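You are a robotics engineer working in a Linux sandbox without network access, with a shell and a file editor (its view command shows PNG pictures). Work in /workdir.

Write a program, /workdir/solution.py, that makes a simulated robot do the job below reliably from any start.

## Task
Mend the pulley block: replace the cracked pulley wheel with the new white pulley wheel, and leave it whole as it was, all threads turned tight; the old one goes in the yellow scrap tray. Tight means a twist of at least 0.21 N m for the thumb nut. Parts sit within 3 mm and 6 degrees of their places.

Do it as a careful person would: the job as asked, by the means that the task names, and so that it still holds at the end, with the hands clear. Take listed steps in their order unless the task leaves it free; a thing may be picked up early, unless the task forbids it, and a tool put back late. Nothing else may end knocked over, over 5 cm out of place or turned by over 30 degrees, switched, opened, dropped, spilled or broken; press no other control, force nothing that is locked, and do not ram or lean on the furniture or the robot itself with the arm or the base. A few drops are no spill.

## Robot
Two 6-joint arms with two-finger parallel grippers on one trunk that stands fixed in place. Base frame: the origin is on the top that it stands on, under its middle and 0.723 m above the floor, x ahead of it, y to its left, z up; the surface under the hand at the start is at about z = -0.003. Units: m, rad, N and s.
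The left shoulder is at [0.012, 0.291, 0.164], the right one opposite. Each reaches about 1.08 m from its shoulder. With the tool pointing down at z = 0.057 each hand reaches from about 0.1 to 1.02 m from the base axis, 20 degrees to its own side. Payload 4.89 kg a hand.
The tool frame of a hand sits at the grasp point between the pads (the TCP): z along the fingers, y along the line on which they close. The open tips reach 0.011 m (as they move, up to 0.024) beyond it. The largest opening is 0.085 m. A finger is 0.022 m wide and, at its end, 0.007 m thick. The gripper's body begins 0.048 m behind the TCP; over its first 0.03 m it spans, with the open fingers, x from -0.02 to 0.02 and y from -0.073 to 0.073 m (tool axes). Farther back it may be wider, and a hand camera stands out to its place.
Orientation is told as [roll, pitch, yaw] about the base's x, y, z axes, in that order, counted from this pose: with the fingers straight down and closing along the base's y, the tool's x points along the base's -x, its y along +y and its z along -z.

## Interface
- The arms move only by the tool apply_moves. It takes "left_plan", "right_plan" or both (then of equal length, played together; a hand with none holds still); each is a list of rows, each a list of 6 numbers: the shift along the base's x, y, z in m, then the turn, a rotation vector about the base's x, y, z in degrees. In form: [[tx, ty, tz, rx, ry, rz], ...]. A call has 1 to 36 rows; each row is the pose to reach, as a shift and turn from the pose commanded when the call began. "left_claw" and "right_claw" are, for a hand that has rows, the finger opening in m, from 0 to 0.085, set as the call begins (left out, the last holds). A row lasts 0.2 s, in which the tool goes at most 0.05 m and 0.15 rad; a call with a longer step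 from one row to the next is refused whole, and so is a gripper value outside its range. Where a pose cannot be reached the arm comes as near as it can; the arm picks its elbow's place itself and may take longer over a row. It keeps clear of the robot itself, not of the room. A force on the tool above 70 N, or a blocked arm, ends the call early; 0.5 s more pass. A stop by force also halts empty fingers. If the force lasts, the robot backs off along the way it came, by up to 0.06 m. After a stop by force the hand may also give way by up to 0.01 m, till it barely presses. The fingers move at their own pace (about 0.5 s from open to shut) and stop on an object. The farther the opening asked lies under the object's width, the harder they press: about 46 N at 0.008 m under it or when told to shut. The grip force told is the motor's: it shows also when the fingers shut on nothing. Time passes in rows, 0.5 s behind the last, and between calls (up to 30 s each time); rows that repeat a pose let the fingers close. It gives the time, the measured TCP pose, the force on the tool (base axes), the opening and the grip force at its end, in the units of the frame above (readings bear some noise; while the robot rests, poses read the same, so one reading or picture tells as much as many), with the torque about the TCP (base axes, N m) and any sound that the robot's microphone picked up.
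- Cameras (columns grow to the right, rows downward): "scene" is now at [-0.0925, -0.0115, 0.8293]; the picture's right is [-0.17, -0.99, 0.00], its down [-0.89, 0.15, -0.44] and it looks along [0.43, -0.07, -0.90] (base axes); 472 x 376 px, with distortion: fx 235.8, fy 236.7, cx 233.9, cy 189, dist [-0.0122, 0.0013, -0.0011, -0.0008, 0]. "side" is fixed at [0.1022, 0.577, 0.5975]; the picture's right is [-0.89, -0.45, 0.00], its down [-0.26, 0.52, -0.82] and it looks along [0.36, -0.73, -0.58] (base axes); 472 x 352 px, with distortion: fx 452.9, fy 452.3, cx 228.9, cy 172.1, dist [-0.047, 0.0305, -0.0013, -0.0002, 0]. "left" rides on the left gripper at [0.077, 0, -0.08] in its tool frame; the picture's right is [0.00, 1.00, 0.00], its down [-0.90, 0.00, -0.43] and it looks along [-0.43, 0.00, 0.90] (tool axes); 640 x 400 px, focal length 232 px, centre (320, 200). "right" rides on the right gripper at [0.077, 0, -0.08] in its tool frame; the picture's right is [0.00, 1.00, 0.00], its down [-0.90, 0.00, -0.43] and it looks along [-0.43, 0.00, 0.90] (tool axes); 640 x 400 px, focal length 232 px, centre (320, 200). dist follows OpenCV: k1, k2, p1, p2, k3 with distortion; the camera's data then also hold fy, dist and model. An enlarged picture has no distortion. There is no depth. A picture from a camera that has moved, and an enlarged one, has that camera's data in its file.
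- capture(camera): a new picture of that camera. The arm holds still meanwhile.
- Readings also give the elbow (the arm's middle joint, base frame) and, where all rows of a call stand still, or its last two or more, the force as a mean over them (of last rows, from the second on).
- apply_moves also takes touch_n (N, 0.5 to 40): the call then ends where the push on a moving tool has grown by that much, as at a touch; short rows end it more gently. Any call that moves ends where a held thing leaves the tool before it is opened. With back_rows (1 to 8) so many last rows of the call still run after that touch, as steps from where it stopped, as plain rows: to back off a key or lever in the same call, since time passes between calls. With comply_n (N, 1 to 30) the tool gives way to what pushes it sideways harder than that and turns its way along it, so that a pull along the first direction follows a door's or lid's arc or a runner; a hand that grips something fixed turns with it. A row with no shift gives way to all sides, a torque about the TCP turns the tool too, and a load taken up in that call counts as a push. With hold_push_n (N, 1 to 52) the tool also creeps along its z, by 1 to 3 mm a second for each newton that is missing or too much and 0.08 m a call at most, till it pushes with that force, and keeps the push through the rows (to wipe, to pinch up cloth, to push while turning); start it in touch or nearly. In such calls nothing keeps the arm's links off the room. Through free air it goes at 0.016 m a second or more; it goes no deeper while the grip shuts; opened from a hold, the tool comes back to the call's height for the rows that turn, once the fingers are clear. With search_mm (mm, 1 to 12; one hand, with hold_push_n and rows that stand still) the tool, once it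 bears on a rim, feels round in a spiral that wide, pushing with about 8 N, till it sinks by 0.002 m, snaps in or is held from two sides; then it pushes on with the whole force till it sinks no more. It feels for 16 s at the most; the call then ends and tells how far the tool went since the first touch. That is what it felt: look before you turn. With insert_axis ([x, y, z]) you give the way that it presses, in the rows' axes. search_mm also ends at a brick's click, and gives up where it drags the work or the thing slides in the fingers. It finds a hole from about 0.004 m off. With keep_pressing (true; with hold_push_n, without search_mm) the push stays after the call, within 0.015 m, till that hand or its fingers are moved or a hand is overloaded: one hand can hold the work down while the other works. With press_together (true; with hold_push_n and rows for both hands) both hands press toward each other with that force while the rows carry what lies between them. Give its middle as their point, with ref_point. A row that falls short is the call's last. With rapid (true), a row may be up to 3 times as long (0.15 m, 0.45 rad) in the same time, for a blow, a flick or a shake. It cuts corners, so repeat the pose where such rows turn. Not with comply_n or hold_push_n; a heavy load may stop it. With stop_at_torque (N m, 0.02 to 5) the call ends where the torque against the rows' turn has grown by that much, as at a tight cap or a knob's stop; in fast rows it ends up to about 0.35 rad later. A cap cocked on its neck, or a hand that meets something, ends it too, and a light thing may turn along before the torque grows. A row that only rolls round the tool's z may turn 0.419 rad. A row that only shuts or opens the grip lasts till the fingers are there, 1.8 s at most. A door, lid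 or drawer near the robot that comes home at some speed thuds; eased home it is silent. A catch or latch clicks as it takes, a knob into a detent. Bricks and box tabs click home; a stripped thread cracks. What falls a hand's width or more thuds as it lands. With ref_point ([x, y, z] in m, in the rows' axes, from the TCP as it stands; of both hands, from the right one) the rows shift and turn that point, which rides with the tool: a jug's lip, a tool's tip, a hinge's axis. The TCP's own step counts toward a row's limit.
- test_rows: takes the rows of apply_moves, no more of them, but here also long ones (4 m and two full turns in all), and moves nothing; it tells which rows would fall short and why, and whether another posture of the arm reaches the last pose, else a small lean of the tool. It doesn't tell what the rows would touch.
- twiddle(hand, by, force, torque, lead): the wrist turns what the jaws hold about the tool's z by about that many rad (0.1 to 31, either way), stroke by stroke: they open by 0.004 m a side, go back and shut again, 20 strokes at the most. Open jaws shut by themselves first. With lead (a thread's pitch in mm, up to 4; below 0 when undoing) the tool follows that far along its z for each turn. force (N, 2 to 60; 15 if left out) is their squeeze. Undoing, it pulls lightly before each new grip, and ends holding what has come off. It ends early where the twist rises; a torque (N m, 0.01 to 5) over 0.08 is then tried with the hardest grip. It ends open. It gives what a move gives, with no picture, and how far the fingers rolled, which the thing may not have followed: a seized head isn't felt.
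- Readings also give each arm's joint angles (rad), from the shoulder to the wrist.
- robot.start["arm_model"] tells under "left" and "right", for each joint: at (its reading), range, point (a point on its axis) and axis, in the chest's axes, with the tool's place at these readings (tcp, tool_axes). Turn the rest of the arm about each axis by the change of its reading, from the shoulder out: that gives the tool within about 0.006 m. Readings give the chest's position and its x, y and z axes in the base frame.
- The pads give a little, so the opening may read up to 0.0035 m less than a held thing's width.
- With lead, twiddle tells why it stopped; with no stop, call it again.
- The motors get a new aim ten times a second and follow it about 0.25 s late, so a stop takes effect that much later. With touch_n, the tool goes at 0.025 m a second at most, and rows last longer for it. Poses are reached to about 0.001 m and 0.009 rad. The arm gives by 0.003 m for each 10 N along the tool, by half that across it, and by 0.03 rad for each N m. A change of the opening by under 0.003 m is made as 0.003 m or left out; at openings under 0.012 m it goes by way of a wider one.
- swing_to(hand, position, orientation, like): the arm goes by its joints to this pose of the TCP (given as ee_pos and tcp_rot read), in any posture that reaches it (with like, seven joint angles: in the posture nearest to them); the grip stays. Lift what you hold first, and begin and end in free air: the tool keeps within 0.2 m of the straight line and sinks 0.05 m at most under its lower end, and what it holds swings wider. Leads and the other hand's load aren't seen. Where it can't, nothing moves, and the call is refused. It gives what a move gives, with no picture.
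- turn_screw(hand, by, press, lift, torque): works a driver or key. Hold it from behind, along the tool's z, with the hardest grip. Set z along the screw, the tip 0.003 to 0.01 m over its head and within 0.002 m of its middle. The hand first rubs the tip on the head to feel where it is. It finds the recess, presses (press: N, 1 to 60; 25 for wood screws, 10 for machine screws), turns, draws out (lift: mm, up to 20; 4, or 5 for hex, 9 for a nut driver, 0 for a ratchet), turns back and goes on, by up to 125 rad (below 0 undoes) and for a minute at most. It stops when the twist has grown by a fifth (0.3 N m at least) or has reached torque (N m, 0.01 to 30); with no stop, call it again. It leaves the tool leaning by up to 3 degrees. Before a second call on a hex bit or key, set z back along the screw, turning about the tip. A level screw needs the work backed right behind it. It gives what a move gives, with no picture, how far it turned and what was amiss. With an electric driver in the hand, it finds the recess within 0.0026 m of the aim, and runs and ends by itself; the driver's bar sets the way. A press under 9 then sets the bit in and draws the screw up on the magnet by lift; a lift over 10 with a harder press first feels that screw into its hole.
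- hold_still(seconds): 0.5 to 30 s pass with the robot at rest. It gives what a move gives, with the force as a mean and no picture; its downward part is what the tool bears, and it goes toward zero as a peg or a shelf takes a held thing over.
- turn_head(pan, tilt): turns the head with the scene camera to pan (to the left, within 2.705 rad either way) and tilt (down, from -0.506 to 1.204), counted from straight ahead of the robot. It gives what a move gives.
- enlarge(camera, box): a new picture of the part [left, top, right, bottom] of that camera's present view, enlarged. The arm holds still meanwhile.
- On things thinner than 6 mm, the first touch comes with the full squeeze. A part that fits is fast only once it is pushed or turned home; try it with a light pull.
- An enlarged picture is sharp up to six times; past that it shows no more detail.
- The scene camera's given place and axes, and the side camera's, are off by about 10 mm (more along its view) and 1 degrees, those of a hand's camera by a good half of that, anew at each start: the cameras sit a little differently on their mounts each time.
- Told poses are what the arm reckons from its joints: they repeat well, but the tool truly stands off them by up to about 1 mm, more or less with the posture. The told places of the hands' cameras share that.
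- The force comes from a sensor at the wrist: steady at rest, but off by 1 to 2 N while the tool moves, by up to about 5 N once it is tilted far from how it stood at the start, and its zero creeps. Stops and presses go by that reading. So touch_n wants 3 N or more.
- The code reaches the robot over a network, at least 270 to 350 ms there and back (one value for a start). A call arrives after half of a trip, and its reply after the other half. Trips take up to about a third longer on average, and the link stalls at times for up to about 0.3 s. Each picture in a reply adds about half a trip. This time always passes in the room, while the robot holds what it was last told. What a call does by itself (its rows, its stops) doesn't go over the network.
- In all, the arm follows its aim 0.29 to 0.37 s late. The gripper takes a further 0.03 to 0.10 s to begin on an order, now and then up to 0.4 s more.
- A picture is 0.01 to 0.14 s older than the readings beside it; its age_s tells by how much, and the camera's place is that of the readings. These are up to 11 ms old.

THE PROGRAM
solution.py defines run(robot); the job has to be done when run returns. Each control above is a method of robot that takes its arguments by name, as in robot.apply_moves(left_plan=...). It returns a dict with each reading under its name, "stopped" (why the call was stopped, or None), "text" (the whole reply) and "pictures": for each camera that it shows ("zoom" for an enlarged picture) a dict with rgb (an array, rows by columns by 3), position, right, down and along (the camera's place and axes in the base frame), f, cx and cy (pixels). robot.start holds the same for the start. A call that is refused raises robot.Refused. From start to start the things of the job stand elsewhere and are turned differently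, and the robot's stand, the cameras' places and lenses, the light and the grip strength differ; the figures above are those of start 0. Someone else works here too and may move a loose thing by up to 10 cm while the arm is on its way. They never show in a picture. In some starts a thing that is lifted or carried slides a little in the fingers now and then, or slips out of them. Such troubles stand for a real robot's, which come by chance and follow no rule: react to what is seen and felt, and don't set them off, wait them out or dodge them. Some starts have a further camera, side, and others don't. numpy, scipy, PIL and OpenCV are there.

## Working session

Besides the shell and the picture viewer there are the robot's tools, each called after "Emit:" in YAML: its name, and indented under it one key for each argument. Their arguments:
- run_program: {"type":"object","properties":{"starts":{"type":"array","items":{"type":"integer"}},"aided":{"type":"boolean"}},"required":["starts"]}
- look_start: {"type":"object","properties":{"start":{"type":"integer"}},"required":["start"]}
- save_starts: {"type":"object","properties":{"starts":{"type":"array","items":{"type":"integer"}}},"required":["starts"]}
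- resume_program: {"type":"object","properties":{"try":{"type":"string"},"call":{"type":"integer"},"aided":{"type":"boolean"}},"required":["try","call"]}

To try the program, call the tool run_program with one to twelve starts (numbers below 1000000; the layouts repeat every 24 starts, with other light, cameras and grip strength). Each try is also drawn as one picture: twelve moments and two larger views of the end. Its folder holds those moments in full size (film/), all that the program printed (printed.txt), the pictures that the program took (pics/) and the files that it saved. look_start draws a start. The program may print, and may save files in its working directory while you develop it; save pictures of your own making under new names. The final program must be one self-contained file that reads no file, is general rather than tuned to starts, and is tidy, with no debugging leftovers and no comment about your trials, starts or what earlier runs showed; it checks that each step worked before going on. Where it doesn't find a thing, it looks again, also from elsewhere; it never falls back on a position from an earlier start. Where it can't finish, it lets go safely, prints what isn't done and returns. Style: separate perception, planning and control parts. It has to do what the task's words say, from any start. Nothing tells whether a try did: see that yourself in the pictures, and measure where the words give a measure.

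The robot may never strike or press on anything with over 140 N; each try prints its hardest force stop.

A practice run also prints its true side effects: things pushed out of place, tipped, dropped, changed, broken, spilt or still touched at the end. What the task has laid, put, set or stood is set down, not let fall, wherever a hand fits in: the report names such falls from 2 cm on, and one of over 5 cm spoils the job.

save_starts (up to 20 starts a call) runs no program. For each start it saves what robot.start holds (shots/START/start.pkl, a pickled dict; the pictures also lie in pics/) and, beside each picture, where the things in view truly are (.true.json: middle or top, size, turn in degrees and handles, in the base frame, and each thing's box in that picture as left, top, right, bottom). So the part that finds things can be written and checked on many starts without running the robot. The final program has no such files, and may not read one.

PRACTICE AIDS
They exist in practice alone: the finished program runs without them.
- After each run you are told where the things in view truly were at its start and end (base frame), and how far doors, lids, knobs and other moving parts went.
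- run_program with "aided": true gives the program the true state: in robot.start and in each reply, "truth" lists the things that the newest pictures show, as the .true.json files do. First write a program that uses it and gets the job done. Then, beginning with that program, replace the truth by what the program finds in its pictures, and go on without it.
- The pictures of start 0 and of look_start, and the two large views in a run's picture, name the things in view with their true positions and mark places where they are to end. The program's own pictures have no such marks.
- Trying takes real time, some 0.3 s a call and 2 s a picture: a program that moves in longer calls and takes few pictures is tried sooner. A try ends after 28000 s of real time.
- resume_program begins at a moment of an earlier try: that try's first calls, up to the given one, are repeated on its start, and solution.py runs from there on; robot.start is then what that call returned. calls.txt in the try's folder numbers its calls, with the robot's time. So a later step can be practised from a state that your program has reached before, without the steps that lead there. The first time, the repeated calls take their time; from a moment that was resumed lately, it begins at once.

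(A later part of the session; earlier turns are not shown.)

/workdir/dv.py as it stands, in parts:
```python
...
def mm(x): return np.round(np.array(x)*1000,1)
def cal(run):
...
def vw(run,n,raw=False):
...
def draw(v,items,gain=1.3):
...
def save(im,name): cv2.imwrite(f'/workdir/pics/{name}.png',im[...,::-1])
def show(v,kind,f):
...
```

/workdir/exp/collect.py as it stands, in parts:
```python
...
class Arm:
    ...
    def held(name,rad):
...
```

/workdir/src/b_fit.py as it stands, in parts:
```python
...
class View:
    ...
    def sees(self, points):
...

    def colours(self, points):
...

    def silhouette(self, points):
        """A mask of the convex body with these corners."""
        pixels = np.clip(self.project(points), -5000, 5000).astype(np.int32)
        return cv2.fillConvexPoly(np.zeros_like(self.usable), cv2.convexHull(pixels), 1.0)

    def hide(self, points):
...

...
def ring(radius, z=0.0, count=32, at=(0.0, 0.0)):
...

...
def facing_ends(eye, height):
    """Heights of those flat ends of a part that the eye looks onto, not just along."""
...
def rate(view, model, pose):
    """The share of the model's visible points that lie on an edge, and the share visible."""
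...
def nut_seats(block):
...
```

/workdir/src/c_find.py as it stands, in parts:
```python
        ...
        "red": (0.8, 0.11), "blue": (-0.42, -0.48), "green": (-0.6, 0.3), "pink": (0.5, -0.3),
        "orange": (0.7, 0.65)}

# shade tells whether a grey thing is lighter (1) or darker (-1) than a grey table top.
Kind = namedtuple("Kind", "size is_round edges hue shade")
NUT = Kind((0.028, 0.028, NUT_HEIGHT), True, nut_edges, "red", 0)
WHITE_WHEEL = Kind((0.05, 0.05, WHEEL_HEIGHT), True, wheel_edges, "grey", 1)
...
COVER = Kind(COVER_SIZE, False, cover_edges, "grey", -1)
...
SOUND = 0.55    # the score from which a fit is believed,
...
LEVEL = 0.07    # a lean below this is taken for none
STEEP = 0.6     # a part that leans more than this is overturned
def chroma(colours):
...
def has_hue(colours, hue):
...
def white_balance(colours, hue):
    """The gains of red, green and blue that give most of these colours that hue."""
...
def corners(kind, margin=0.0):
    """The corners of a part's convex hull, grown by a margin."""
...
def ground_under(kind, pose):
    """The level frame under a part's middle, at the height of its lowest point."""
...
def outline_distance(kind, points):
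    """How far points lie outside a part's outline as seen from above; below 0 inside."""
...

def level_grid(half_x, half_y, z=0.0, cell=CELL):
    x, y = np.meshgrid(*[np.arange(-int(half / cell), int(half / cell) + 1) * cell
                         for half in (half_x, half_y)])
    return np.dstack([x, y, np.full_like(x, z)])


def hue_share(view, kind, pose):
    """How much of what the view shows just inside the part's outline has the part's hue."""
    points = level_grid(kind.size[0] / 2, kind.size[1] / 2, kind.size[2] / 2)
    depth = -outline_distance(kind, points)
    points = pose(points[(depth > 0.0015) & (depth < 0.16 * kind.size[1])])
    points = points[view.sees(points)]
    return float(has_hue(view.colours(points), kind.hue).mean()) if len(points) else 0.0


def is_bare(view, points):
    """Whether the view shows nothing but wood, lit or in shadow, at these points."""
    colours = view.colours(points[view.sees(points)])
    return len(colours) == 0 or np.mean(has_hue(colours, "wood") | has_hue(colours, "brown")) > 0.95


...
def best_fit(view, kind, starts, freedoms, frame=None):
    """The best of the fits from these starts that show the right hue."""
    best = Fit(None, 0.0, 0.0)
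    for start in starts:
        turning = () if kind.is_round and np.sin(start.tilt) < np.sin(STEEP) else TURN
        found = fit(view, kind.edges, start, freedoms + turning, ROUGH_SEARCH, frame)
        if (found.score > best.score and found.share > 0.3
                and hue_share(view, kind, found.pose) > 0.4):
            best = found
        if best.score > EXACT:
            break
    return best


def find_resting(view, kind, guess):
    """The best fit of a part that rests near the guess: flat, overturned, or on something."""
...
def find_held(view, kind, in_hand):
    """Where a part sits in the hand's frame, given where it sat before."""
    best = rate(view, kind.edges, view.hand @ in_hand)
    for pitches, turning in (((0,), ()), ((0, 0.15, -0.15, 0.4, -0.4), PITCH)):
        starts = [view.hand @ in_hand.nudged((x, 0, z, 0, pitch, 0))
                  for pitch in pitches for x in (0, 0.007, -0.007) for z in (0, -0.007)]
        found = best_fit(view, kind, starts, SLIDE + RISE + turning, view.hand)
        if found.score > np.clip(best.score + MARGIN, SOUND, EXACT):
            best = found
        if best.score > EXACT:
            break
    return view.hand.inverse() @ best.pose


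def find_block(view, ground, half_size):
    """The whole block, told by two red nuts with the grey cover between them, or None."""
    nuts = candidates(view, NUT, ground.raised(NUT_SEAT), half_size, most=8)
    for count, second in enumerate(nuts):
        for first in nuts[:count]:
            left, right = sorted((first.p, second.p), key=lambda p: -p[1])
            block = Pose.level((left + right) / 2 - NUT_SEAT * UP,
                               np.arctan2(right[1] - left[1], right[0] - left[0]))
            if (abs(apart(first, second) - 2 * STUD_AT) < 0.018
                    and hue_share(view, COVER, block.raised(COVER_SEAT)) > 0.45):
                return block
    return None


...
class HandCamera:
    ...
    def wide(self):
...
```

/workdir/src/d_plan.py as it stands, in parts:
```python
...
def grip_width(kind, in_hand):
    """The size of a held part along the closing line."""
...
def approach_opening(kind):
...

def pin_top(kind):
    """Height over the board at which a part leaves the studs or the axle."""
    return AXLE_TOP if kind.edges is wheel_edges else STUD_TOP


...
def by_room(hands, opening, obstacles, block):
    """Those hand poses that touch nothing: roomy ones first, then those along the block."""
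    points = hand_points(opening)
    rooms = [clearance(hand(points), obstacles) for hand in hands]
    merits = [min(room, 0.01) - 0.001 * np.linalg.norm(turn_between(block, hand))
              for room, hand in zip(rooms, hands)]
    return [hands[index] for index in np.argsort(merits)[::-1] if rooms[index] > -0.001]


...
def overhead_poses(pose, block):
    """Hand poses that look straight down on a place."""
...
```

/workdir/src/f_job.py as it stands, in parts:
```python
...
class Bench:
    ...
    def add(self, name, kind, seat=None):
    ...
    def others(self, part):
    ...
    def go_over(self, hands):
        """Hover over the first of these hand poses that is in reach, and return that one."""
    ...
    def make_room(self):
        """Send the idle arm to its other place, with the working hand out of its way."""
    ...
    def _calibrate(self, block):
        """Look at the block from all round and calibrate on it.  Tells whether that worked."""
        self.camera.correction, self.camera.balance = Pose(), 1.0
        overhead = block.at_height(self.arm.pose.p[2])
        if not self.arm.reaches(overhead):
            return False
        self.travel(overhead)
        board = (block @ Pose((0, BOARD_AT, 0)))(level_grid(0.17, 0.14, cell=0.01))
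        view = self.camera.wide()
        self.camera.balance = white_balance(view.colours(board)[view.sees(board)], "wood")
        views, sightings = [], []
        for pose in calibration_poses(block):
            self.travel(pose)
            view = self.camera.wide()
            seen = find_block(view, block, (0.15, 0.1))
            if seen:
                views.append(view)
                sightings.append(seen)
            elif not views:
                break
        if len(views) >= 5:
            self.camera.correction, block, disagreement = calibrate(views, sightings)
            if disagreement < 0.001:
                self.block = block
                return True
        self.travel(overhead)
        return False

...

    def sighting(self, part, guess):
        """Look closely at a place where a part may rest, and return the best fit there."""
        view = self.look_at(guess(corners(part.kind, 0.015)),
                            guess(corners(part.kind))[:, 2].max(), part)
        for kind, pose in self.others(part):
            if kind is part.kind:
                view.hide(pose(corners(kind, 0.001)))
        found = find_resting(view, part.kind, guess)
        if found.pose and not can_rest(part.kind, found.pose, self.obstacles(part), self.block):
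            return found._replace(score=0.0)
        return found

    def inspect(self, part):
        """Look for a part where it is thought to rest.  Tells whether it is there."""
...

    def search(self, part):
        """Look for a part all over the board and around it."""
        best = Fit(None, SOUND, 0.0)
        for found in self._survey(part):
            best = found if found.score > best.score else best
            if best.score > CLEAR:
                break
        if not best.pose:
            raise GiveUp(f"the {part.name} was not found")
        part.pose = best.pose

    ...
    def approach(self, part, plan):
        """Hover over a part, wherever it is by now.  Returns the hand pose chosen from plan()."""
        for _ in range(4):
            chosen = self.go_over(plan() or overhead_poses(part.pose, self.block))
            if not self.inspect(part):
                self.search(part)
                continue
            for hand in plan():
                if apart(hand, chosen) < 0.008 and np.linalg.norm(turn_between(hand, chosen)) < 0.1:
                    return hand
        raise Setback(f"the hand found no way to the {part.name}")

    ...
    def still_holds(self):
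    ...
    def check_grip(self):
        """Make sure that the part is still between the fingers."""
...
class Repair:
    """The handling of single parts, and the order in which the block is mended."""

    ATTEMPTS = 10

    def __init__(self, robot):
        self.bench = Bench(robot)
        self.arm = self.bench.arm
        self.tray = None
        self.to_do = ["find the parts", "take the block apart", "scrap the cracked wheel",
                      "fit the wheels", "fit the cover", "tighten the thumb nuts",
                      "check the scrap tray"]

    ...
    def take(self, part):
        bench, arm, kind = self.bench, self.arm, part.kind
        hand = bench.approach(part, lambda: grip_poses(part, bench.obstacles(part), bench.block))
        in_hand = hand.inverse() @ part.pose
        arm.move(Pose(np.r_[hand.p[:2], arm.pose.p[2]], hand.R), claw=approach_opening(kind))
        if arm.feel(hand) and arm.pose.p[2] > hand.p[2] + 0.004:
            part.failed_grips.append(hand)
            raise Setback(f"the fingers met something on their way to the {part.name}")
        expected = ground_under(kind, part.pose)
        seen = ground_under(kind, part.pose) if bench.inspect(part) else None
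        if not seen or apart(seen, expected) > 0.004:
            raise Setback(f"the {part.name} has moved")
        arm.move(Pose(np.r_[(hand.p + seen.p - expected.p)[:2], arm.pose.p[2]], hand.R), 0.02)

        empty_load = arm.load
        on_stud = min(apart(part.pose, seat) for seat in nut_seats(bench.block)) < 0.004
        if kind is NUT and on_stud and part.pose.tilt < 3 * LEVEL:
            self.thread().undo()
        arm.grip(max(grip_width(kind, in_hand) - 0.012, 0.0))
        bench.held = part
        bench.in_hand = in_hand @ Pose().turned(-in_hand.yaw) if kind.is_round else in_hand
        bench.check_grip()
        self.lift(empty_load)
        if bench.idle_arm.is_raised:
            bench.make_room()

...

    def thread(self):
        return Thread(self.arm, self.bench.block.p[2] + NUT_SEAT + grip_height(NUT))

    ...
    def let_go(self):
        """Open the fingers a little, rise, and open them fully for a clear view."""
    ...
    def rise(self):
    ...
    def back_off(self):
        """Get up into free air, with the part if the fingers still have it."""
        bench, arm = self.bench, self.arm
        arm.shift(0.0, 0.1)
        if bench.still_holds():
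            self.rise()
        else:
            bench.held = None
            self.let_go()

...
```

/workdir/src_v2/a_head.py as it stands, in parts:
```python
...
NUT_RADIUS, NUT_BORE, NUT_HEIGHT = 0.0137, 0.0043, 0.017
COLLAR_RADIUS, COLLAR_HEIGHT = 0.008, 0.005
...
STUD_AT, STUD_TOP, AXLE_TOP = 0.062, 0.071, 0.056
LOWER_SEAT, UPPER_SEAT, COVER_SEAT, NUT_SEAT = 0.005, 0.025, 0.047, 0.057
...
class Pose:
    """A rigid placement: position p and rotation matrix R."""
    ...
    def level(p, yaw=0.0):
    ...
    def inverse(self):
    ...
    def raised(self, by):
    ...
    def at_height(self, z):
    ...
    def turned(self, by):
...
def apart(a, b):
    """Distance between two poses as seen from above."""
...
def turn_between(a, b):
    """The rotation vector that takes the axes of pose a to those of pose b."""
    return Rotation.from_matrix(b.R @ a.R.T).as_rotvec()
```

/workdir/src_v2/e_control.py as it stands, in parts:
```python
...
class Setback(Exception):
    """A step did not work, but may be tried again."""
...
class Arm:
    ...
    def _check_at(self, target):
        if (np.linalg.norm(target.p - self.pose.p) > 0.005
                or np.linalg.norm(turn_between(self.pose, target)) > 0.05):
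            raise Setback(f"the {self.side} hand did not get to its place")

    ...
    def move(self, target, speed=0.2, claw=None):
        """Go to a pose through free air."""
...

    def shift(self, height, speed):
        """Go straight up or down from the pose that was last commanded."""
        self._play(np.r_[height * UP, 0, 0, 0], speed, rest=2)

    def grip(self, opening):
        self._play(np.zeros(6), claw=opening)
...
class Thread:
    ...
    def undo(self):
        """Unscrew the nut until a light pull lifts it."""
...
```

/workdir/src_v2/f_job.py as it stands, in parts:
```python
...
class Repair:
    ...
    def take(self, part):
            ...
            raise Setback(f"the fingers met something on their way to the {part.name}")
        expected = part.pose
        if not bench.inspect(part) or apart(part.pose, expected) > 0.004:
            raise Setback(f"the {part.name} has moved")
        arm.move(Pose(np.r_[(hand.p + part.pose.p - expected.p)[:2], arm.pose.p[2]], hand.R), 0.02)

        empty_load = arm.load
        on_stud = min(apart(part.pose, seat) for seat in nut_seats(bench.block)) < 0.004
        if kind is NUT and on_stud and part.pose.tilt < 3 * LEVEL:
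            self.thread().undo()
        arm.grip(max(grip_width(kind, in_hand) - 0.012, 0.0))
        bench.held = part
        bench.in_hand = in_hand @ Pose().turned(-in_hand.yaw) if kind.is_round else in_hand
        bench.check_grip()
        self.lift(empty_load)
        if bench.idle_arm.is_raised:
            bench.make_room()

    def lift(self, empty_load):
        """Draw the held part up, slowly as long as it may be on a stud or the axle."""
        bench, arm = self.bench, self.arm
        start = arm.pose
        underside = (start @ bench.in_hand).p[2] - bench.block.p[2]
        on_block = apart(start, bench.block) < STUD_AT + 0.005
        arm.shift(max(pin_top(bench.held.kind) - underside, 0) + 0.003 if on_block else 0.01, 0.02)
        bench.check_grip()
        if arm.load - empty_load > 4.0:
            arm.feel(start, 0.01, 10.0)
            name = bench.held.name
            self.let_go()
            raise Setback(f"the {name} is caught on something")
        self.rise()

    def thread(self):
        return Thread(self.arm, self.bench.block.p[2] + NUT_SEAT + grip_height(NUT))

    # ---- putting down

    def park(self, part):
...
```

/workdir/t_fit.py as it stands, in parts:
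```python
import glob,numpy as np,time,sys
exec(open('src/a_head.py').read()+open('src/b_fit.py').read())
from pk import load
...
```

```bash
cd /workdir && cat > t11.py <<'EOF'
from dv import *
run='016_start19'; _,block,_=cal(run)
v=vw(run,105); f=find_resting(v,NUT,Pose.level((.404,-.117,block.p[2]))); print(show(v,NUT,f))
v2=vw(run,108); print(rate(v2,nut_edges,f.pose), hue_share(v2,NUT,f.pose))
a=draw(v,[(nut_edges,f.pose)],1.2); b=draw(v2,[(nut_edges,f.pose)],1.2)
save(cv2.resize(np.hstack([a,b]),None,fx=.6,fy=.6,interpolation=cv2.INTER_AREA),'edge19')
EOF
python3 t11.py
```

```text
s0.93 v1.00 tilt 90 err [-0.2  1.2  1.2] thumb nut 90
Fit(pose=<dv.Pose object at 0x7f3941fca2d0>, score=0.29347826086956524, share=1.0) 0.625
```

View /workdir/pics/edge19.png

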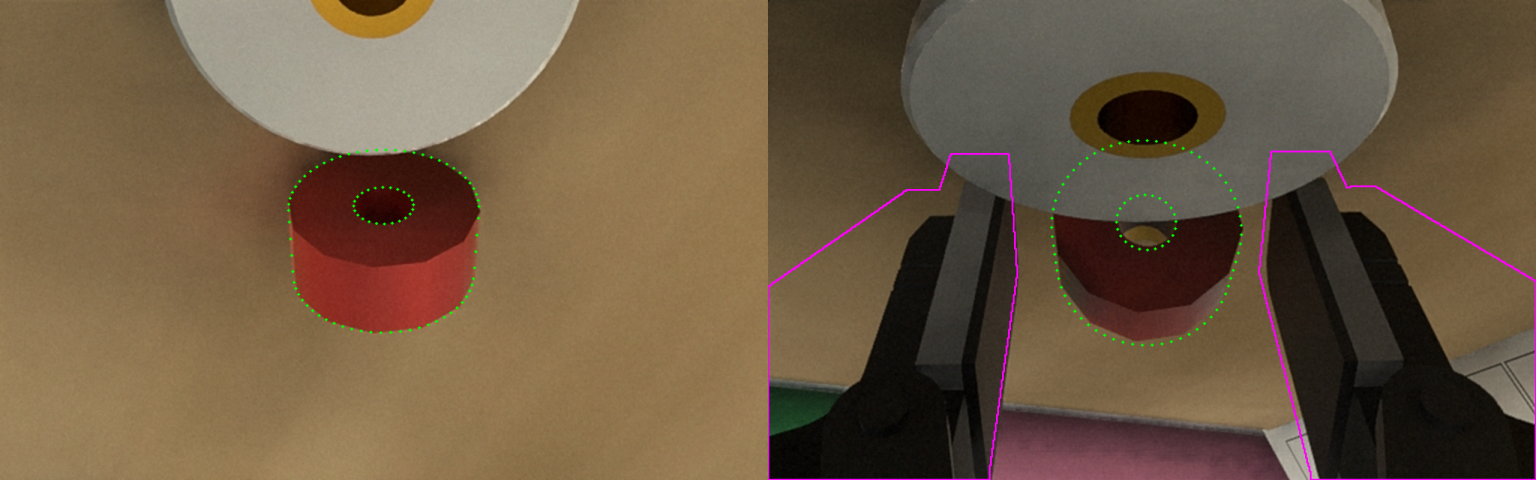

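```bash
cd /workdir && cat > t12.py <<'EOF'
from dv import *
import re,collections
rows=[]
for d in sorted(glob.glob('runs/01[2-6]_*')):
    run=os.path.basename(d)
    if not os.path.exists(d+'/cal.pkl'): continue
    for l in open(d+'/log.txt'):
        m=re.match(r'\[(\d+) \d+s\] best_fit red \S+ n\d+ f(\d) \((\S+) (\S+) (\S+) y(\S+) t(\S+)\) s(\S+) v\S+ err (\S+) (\S+) (\S+) thumb nut tilt (\d+)',l)
        if not m or float(m[7])>3 or float(m[8])<0.55 or max(abs(float(m[i])) for i in (9,10))>8: continue
        try: v=vw(run,int(m[1]))
        except Exception: continue
        pose=Pose(np.array([float(m[i]) for i in (3,4,5)])/1000)
        pts=pose(ring(0.0062,NUT_HEIGHT,24)); pts=pts[v.sees(pts)]
        if not len(pts): continue
        c=v.colours(pts)
        rows.append((run,int(m[1]),int(m[12]),float(m[8]),has_hue(c,'red').mean(),(has_hue(c,'yellow')|has_hue(c,'orange')|has_hue(c,'brown')).mean(),np.round(np.median(chroma(c),0),2)))
up=[r for r in rows if r[2]<10]; print(len(up)); 
for r in sorted(up,key=lambda r:r[4])[:6]: print('up',r)
for r in sorted(up,key=lambda r:-r[5])[:4]: print('up brass',r)
dn=[r for r in rows if r[2]>170]; print(len(dn))
for r in sorted(dn,key=lambda r:-r[4])[:10]: print('down',r)
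EOF
python3 t12.py | sed 's/np.float64//g'; diff src/z_fault.py src_v1/z_fault.py
```

```text
876
up ('012_start10', 316, 0, 1.0, (0.9166666666666666), (0.0), array([0.69, 0.06], dtype=float32))
up ('012_start10', 319, 0, 1.0, (0.9166666666666666), (0.0), array([0.73, 0.08], dtype=float32))
up ('012_start12', 86, 1, 0.98, (0.9166666666666666), (0.0), array([ 0.62, -0.02], dtype=float32))
up ('015_start20', 86, 2, 1.0, (0.9583333333333334), (0.0), array([0.63, 0.  ], dtype=float32))
up ('012_start10', 41, 0, 0.9, (1.0), (0.0), array([0.8 , 0.07], dtype=float32))
up ('012_start10', 44, 0, 0.88, (1.0), (0.0), array([0.81, 0.1 ], dtype=float32))
up brass ('012_start10', 41, 0, 0.9, (1.0), (0.0), array([0.8 , 0.07], dtype=float32))
up brass ('012_start10', 44, 0, 0.88, (1.0), (0.0), array([0.81, 0.1 ], dtype=float32))
up brass ('012_start10', 90, 0, 1.0, (1.0), (0.0), array([0.87, 0.12], dtype=float32))
up brass ('012_start10', 93, 0, 0.98, (1.0), (0.0), array([0.97, 0.19], dtype=float32))
42
down ('013_start4', 436, 177, 0.85, (0.125), (0.875), array([1.04, 1.06], dtype=float32))
down ('013_start4', 500, 178, 0.94, (0.125), (0.875), array([1.27, 0.8 ], dtype=float32))
down ('013_start4', 511, 178, 0.89, (0.125), (0.875), array([1.17, 1.02], dtype=float32))
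down ('016_start28', 334, 180, 0.58, (0.125), (0.875), array([1.33, 0.84], dtype=float32))
down ('016_start28', 345, 180, 0.92, (0.125), (0.875), array([1.25, 0.98], dtype=float32))
down ('016_start28', 348, 180, 0.89, (0.125), (0.875), array([1.21, 0.91], dtype=float32))
down ('016_start28', 348, 180, 0.89, (0.125), (0.875), array([1.21, 0.87], dtype=float32))
down ('013_start4', 410, 179, 0.81, (0.08333333333333333), (0.9166666666666666), array([1.01, 0.97], dtype=float32))
down ('013_start4', 413, 180, 0.82, (0.08333333333333333), (0.9166666666666666), array([0.95, 1.04], dtype=float32))
down ('013_start4', 433, 178, 0.85, (0.08333333333333333), (0.9166666666666666), array([1.04, 1.03], dtype=float32))
13c13
<     _F["plan"] = [2, rng.random()] if rng.random() < 0.4 else None
---
>     _F["plan"] = [rng.choice([0, 1, 1, 2, 2]), rng.random()] if rng.random() < 0.45 else None
27,30c27,28
<         rng = _F["rng"]
<         to = b.block((rng.uniform(-0.09, 0.09), rng.uniform(0.0, 0.035), HOVER))
<         b.arm.move(Pose(to, b.arm.pose.R).turned(rng.uniform(-0.5, 0.5)))
<         call(left_plan=[[0, 0, 0, 0, 0, 0]] * 2, left_claw=b.arm.opening + 0.006)
---
>         call(left_plan=rows[:k + 1].tolist())
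>         call(left_plan=(rows[k + 1:k + 5] - rows[k]).tolist(), left_claw=b.arm.opening + 0.006)
```

```bash
cd /workdir && python3 - <<'EOF'
def sub(f,a,b):
    s=open(f).read(); assert s.count(a)==1,(f,a,s.count(a)); open(f,'w').write(s.replace(a,b))

# ---- colours
sub('src/c_find.py','''def hue_share(view, kind, pose):
    """How much of what the view shows just inside the part's outline has the part's hue."""
    points = level_grid(kind.size[0] / 2, kind.size[1] / 2, kind.size[2] / 2)
    depth = -outline_distance(kind, points)
    points = pose(points[(depth > 0.0015) & (depth < 0.16 * kind.size[1])])
    points = points[view.sees(points)]
    return float(has_hue(view.colours(points), kind.hue).mean()) if len(points) else 0.0
''','''def hue_share(view, points, hue):
    """How much of what the view shows at these points has this hue."""
    points = points[view.sees(points)]
    return float(has_hue(view.colours(points), hue).mean()) if len(points) else 0.0


def has_colours(view, kind, pose):
    """Whether a part shows its hue just inside its outline, and a nut its red or brass end."""
    if kind is NUT:
        for z in facing_ends(pose.inverse()(view.pose.p), NUT_HEIGHT):
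            end = pose(ring((NUT_BORE + COLLAR_RADIUS) / 2, z))
            if (hue_share(view, end, "red") > 0.5) != (z == NUT_HEIGHT):
                return False
    points = level_grid(kind.size[0] / 2, kind.size[1] / 2, kind.size[2] / 2)
    depth = -outline_distance(kind, points)
    rim = pose(points[(depth > 0.0015) & (depth < 0.16 * kind.size[1])])
    return hue_share(view, rim, kind.hue) > (0.3 if kind is NUT else 0.42)
''')
sub('src/c_find.py','''        if (found.score > best.score and found.share > 0.3
                and hue_share(view, kind, found.pose) > 0.4):
''','''        if found.score > best.score and found.share > 0.3 and has_colours(view, kind, found.pose):
''')
sub('src/c_find.py','''and hue_share(view, COVER, block.raised(COVER_SEAT)) > 0.45):''','''and has_colours(view, COVER, block.raised(COVER_SEAT))):''')
sub('src/c_find.py','''that show the right hue."""''','''that show the right colours."""''')

# ---- things in front
sub('src/c_find.py','''def level_grid(''','''def stands_before(kind, pose, point, eye):
    """Whether a thing stands beside a point, reaching above it, on the side toward the eye."""
    here, nearer = pose.inverse()([point, point + 0.01 * (eye - point)])
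    return (pose(corners(kind))[:, 2].max() > point[2]
            and 0 < outline_distance(kind, nearer) < outline_distance(kind, here))


def level_grid(''')
sub('src/f_job.py','''        for kind, pose in self.others(part):
            if kind is part.kind:
                view.hide(pose(corners(kind, 0.001)))
''','''        foot = ground_under(part.kind, guess).raised(0.005).p
        for kind, pose in self.others(part):
            if kind is part.kind or stands_before(kind, pose, foot, view.pose.p):
                view.hide(pose(corners(kind, 0.001)))
''')

# ---- approach and last look
sub('src/f_job.py','''            chosen = self.go_over(plan() or overhead_poses(part.pose, self.block))
            if not self.inspect(part):
                self.search(part)
                continue
            for hand in plan():
                if apart(hand, chosen) < 0.008 and np.linalg.norm(turn_between(hand, chosen)) < 0.1:
                    return hand
''','''            expected = part.pose
            chosen = self.go_over(plan() or overhead_poses(expected, self.block))
            if not self.inspect(part):
                self.search(part)
            elif abs(part.pose.tilt - expected.tilt) < STEEP:
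                for hand in plan():
                    if apart(hand, chosen) < 0.008 and angle_between(hand, chosen) < 0.1:
                        return hand
''')
sub('src/a_head.py','''    return Rotation.from_matrix(b.R @ a.R.T).as_rotvec()
''','''    return Rotation.from_matrix(b.R @ a.R.T).as_rotvec()


def angle_between(a, b):
    return float(np.linalg.norm(turn_between(a, b)))
''')
sub('src/d_plan.py','np.linalg.norm(turn_between(block, hand))','angle_between(block, hand)')
sub('src/e_control.py','np.linalg.norm(turn_between(self.pose, target))','angle_between(self.pose, target)')
sub('src/d_plan.py','''def pin_top(kind):''','''def has_moved(kind, before, now):
    """Whether a part lies too differently now for the grip that was planned before."""
    slack = 0.004 if before.tilt < STEEP else 0.2 * kind.size[1]
    return (apart(ground_under(kind, before), ground_under(kind, now)) > slack
            or abs(before.tilt - now.tilt) > STEEP)


def pin_top(kind):''')
s=open('src/f_job.py').read()
a=s.index('        expected = ground_under(kind, part.pose)'); b=s.index('    def thread(self):')
s=s[:a]+'''        expected = part.pose
        if not bench.inspect(part) or has_moved(kind, expected, part.pose):
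            part.failed_grips.append(hand)
            raise Setback(f"the {part.name} is not between the fingers")
        if expected.tilt < STEEP:
            centred = Pose(hand.p + part.pose.p - expected.p, hand.R)
            arm.move(centred.at_height(arm.pose.p[2]), 0.02)

        self.empty_load = arm.load
        on_stud = min(apart(part.pose, seat) for seat in nut_seats(bench.block)) < 0.004
        if kind is NUT and on_stud and part.pose.tilt < 3 * LEVEL:
            self.thread().undo()
        arm.grip(max(grip_width(kind, in_hand) - 0.012, 0.0))
        bench.held = part
        bench.in_hand = in_hand @ Pose().turned(-in_hand.yaw) if kind.is_round else in_hand
        bench.check_grip()
        self.lift()
        if not bench.still_holds():
            raise Setback(f"the {part.name} did not come up")
        if bench.idle_arm.is_raised:
            bench.make_room()

    def lift(self):
        """Draw the held part up, slowly while it may be on a pin; if it is caught, put it back."""
        bench, arm = self.bench, self.arm
        height = 0.01
        if apart(arm.pose, bench.block) < STUD_AT + 0.005:
            underside = (arm.pose @ bench.in_hand).p[2] - bench.block.p[2]
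            height = max(pin_top(bench.held.kind) - underside, 0) + 0.003
        arm.shift(height, 0.02)
        if arm.load - self.empty_load > 4.0:
            arm.shift(-height, 0.01, touch_n=10.0)
            self.let_go()
        else:
            self.rise()

'''+s[b:]
open('src/f_job.py','w').write(s)
sub('src/f_job.py','''        if bench.still_holds():
            self.rise()
''','''        if bench.still_holds():
            self.lift()
''')
sub('src/f_job.py','''        self.tray = None
''','''        self.tray, self.empty_load = None, 0.0
''')
sub('src/f_job.py','ATTEMPTS = 10','ATTEMPTS = 16')
sub('src/e_control.py','''    def shift(self, height, speed):''','''    def shift(self, height, speed, **options):''')
sub('src/e_control.py','''speed, rest=2)

    def grip''','''speed, rest=2, **options)

    def grip''')
# ---- natural-like faults, nuts favoured
s=open('src_v1/z_fault.py').read()
s=s.replace('if rng.random() < 0.45 else None','if rng.random() < (0.75 if part.kind is NUT else 0.3) else None').replace('rng.choice([0, 1, 1, 2, 2])','rng.choice([2, 2, 2, 3])')
open('src/z_fault.py','w').write(s)
EOF
sed -n 16,36p src/z_fault.py; ./build.sh z_dev z_fault
cat > t13.py <<'EOF'
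from dv import *
import re
bad=0;n=0
for d in sorted(glob.glob('runs/01[3-6]_*')):
    run=os.path.basename(d); _,block,_=cal(run); seen=set()
    for l in open(d+'/log.txt'):
        m=re.match(r'\[(\d+) \d+s\] best_fit red \S+ n\d+ f2 \((\S+) (\S+) (\S+) y(\S+) t(\S+)\) s(\S+) v\S+ err (\S+) (\S+) (\S+) thumb nut tilt (\d+)',l)
        if not m or int(m[11])<20 or m[1] in seen or max(abs(float(m[i])) for i in (8,9))>8: continue
        seen.add(m[1]); v=vw(run,int(m[1]))
        t=min((t for t in v.truth if t['name']=='thumb nut'),key=lambda t:np.linalg.norm(np.array(t['centre'][:2])-np.array([float(m[2]),float(m[3])])/1000))
        for o in v.truth:
            if o['name']=='thumb nut' and o is not t: v.hide(Pose(np.array(o['centre'])-(0,0,.0085))(corners(NUT,.001)))
        f=find_resting(v,NUT,Pose.level((float(m[2])/1000,float(m[3])/1000,block.p[2]))); n+=1
        ok=f.pose and f.score>SOUND and abs(np.degrees(f.pose.tilt)-t['tilt'])<15 and np.linalg.norm(f.pose((0,0,.0085))-t['centre'])<.004
        if not ok: bad+=1; print(run,m[1],show(v,NUT,f))
print(bad,n)
EOF
python3 t13.py
```

```text
_get = _Proxy.__getattr__
def _get2(s, name):
    call = _get(s, name)
    if name != "apply_moves": return call
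    def faulty(**kw):
        _F["claw"] = kw.get("left_claw", _F["claw"]); b, plan = _F["bench"], _F["plan"]
        if not (plan and b.held and set(kw) == {"left_plan"}): return call(**kw)
        plan[0] -= 1
        if plan[0] >= 0: return call(**kw)
        _F["plan"] = None
        rows = np.array(kw["left_plan"]); k = int(plan[1] * (len(rows) - 2))
        call(left_plan=rows[:k + 1].tolist())
        call(left_plan=(rows[k + 1:k + 5] - rows[k]).tolist(), left_claw=b.arm.opening + 0.006)
        r = call(left_plan=[[0] * 6], left_claw=_F["claw"])
        c = _get(s, "capture")(camera="left"); key = b.held.name.split()[-1]
        _say("FAULT", b.held.name, "tcp", _mm(b.block.inverse()(r["left_ee_pos"])), [(t["name"], _mm(b.block.inverse()(t["centre"])), t.get("tilt")) for t in c["truth"] if key in t["name"]])
        r["stopped"] = "the held thing left the tool"
        return r
    return faulty
_Proxy.__getattr__ = _get2
1752 solution.py
013_start4 481 s0.27 v1.00 tilt 0 err [  1.7 -24.2 -23. ] distance sleeve 2
013_start4 484 s0.40 v1.00 tilt 0 err [ -4.8  28.  -10. ] pulley wheel 2
015_start20 411 s0.75 v1.00 tilt 46 err [ 2.6  0.4 -3.5] thumb nut 90
015_start20 414 s0.71 v1.00 tilt 90 err [5.6 0.1 1.1] thumb nut 90
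015_start20 472 s0.94 v0.77 tilt 62 err [0.3 3.3 2.1] thumb nut 42
015_start20 492 s0.92 v0.79 tilt 61 err [0.3 3.5 1.6] thumb nut 42
015_start20 505 s0.86 v0.68 tilt 41 err [0.4 4.2 1. ] thumb nut 42
016_start19 108 s0.36 v1.00 tilt 0 err [ 12.9 -15.2  -4.3] thumb nut 90
016_start19 138 s0.27 v1.00 tilt 0 err [ 12.5 -15.1  -4.3] thumb nut 90
016_start19 148 s0.33 v1.00 tilt 0 err [ 12.8 -15.5  -4.3] thumb nut 90
016_start19 158 s0.30 v1.00 tilt 0 err [ 12.2 -14.9  -4.3] thumb nut 90
016_start19 168 s0.35 v1.00 tilt 0 err [ 12.8 -15.6  -4.3] thumb nut 90
016_start19 178 s0.70 v0.54 tilt 28 err [-2.9  9.2 29.6] pulley wheel 0
016_start19 188 s0.28 v1.00 tilt 0 err [ 12.9 -14.7  -4.3] thumb nut 90
016_start28 387 s0.24 v1.00 tilt 0 err [  2.1  15.3 -17.9] distance sleeve 0
016_start28 394 s0.42 v1.00 tilt 0 err [-0.6 14.1 -6.9] pulley wheel 0
016_start28 397 none
016_start28 426 s0.37 v1.00 tilt 0 err [-4.6  3.  -2.9] thumb nut 42
18 90
```

```bash
cd /workdir && cat > t14.py <<'EOF'
from dv import *
import dv
run='015_start20'; _,block,_=cal(run)
ims=[]
hc=dv.has_colours
for n in (411,414):
    v=vw(run,n); dv.has_colours=lambda *a:True
    f=find_resting(v,NUT,Pose.level((.353,.085,block.p[2]))); dv.has_colours=hc
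    eye=f.pose.inverse()(v.pose.p)
    print(n,show(v,NUT,f),mm(eye),facing_ends(eye,NUT_HEIGHT),has_colours(v,NUT,f.pose))
    for z in facing_ends(eye,NUT_HEIGHT):
        c=v.colours(f.pose(ring(.0062,z))); print(np.round(np.median(c,0)),np.round(np.median(chroma(c),0),2),has_hue(c,'red').mean())
    ims.append(draw(v,[(nut_edges,f.pose)],1.3))
save(cv2.resize(np.hstack(ims),None,fx=.5,fy=.5,interpolation=cv2.INTER_AREA),'edge20')
run='016_start19'; _,block,_=cal(run)
g=find_resting(vw(run,105),NUT,Pose.level((.404,-.117,block.p[2]))).pose
w=Pose((.382,-.076,block.p[2]))
for n in (108,118,128,138):
    v=vw(run,n); sb=stands_before(WHITE_WHEEL,w,ground_under(NUT,g).raised(.005).p,v.pose.p); v.hide(w(corners(WHITE_WHEEL,.001)))
    f=find_resting(v,NUT,g); print(n,sb,show(v,NUT,f),f.pose and has_moved(NUT,g,f.pose))
EOF
python3 t14.py
```

```text
411 s1.00 v1.00 tilt 90 err [0.4 0.2 1.1] thumb nut 90 [ -2.3 182.9  82.6] [0.017] False
[61. 25. 15.] [0.78 0.41] 0.25
414 s0.99 v1.00 tilt 90 err [0.6 0.  1.1] thumb nut 90 [ 0.6 95.4 81.9] [0.017] False
[60. 20. 11.] [0.94 0.42] 0.5
108 True s1.00 v0.36 tilt 50 err [-1.   4.1 -4.6] thumb nut 90 True
118 True s0.97 v0.37 tilt 50 err [-1.2  4.2 -4.4] thumb nut 90 True
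128 True s1.00 v0.36 tilt 49 err [-1.2  4.8 -4.5] thumb nut 90 True
138 True s1.00 v0.35 tilt 50 err [-1.3  4.5 -4.5] thumb nut 90 True
```

View /workdir/pics/edge20.png

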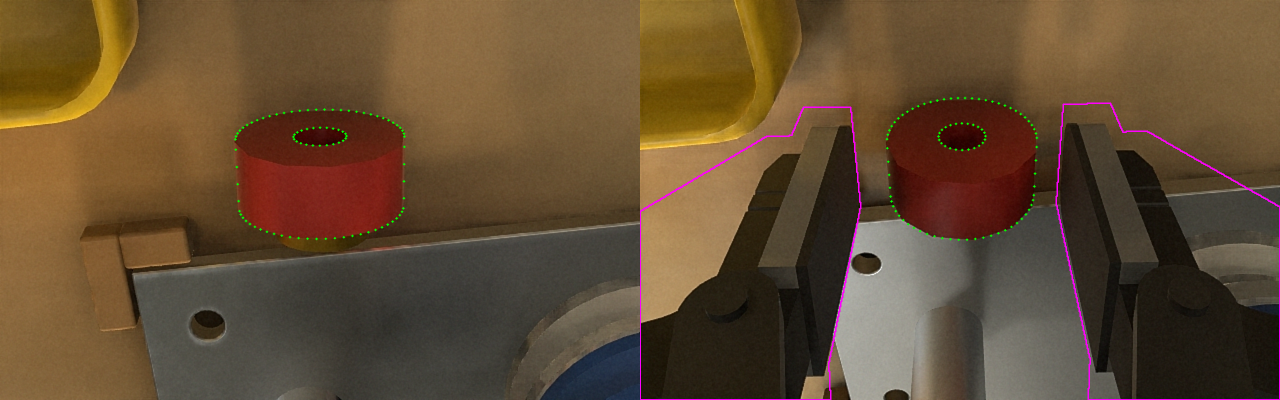

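```bash
cd /workdir && python3 - <<'EOF'
def sub(f,a,b):
    s=open(f).read(); assert s.count(a)==1,(f,a,s.count(a)); open(f,'w').write(s.replace(a,b))
s=open('src/c_find.py').read()
a=s.index('def hue_share('); b=s.index('def is_bare(')
s=s[:a]+'''def has_colours(view, kind, pose):
    """Whether a part shows its hue just inside its outline, and a nut brass at its collar only."""
    if kind is NUT:
        for z in facing_ends(pose.inverse()(view.pose.p), NUT_HEIGHT):
            end = view.seen_colours(pose(ring((NUT_BORE + COLLAR_RADIUS) / 2, z)))
            if len(end) and (np.median(chroma(end)[:, 1]) > BRASSY) != (z == 0):
                return False
    points = level_grid(kind.size[0] / 2, kind.size[1] / 2, kind.size[2] / 2)
    depth = -outline_distance(kind, points)
    rim = view.seen_colours(pose(points[(depth > 0.0015) & (depth < 0.16 * kind.size[1])]))
    return len(rim) > 0 and has_hue(rim, kind.hue).mean() > (0.3 if kind is NUT else 0.42)


'''+s[b:]
open('src/c_find.py','w').write(s)
sub('src/c_find.py','colours = view.colours(points[view.sees(points)])','colours = view.seen_colours(points)')
sub('src/f_job.py','''        view = self.camera.wide()
        self.camera.balance = white_balance(view.colours(board)[view.sees(board)], "wood")
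''','''        self.camera.balance = white_balance(self.camera.wide().seen_colours(board), "wood")
''')
sub('src/c_find.py','''        "orange": (0.7, 0.65)}
''','''        "orange": (0.7, 0.65)}
BRASSY = 0.62   # the ratio of green to blue that parts brass from red plastic
''')
sub('src/b_fit.py','''    def silhouette(self''','''    def seen_colours(self, points):
        return self.colours(points)[self.sees(points)]

    def silhouette(self''')
s=open('src/d_plan.py').read()
a=s.index('def has_moved('); b=s.index('def pin_top(')
open('src/d_plan.py','w').write(s[:a]+s[b:])
sub('src/f_job.py','''        if not bench.inspect(part) or has_moved(kind, expected, part.pose):
            part.failed_grips.append(hand)
            raise Setback(f"the {part.name} is not between the fingers")
        if expected.tilt < STEEP:
            centred = Pose(hand.p + part.pose.p - expected.p, hand.R)
            arm.move(centred.at_height(arm.pose.p[2]), 0.02)
''','''        if not bench.is_still_there(part):
            part.failed_grips.append(hand)
            raise Setback(f"the {part.name} has moved")
        arm.move(Pose(hand.p + part.pose.p - expected.p, hand.R).at_height(arm.pose.p[2]), 0.02)
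''')
sub('src/f_job.py','''        arm.move(Pose(np.r_[hand.p[:2], arm.pose.p[2]], hand.R), claw=approach_opening(kind))''','''        arm.move(hand.at_height(arm.pose.p[2]), claw=approach_opening(kind))''')
sub('src/f_job.py','''    def sighting(self, part, guess):
        """Look closely at a place where a part may rest, and return the best fit there."""
''','''    def look_for(self, part, guess):
        """A close-up of a place where a part may rest, without its twin or what stands before."""
''')
sub('src/f_job.py','''        found = find_resting(view, part.kind, guess)
''','''        return view

    def sighting(self, part, guess):
        """The best fit of a part near a place where it may rest."""
        found = find_resting(self.look_for(part, guess), part.kind, guess)
''')
sub('src/f_job.py','''    def search(self, part):''','''    def is_still_there(self, part):
        """A last look before the fingers close; a part that lies flat is measured anew."""
        before = part.pose
        if before.tilt > STEEP:
            return has_colours(self.look_for(part, before), part.kind, before)
        return self.inspect(part) and apart(part.pose, before) < 0.004 and part.pose.tilt < STEEP

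    def search(self, part):''')
EOF
./build.sh z_dev z_fault; python3 t13.py | grep -v start19; cat > t15.py <<'EOF'
from dv import *
run='016_start19'; _,block,_=cal(run)
g=find_resting(vw(run,105),NUT,Pose.level((.404,-.117,block.p[2]))).pose
w=Pose((.382,-.076,block.p[2]))
for n in (108,118,128,138):
    v=vw(run,n); v.hide(w(corners(WHITE_WHEEL,.001))); print(has_colours(v,NUT,g),end=' ')
EOF
python3 t15.py
```

```text
1751 solution.py
013_start4 481 s0.27 v1.00 tilt 0 err [  1.7 -24.2 -23. ] distance sleeve 2
013_start4 484 s0.40 v1.00 tilt 0 err [ -4.8  28.  -10. ] pulley wheel 2
015_start20 472 s0.94 v0.77 tilt 62 err [0.3 3.3 2.1] thumb nut 42
015_start20 492 s0.92 v0.79 tilt 61 err [0.3 3.5 1.6] thumb nut 42
015_start20 505 s0.86 v0.68 tilt 41 err [0.4 4.2 1. ] thumb nut 42
016_start28 387 s0.24 v1.00 tilt 0 err [  2.1  15.3 -17.9] distance sleeve 0
016_start28 394 s0.42 v1.00 tilt 0 err [-0.6 14.1 -6.9] pulley wheel 0
016_start28 397 none
016_start28 426 s0.37 v1.00 tilt 0 err [-4.6  3.  -2.9] thumb nut 42
16 90
True True True True 
```

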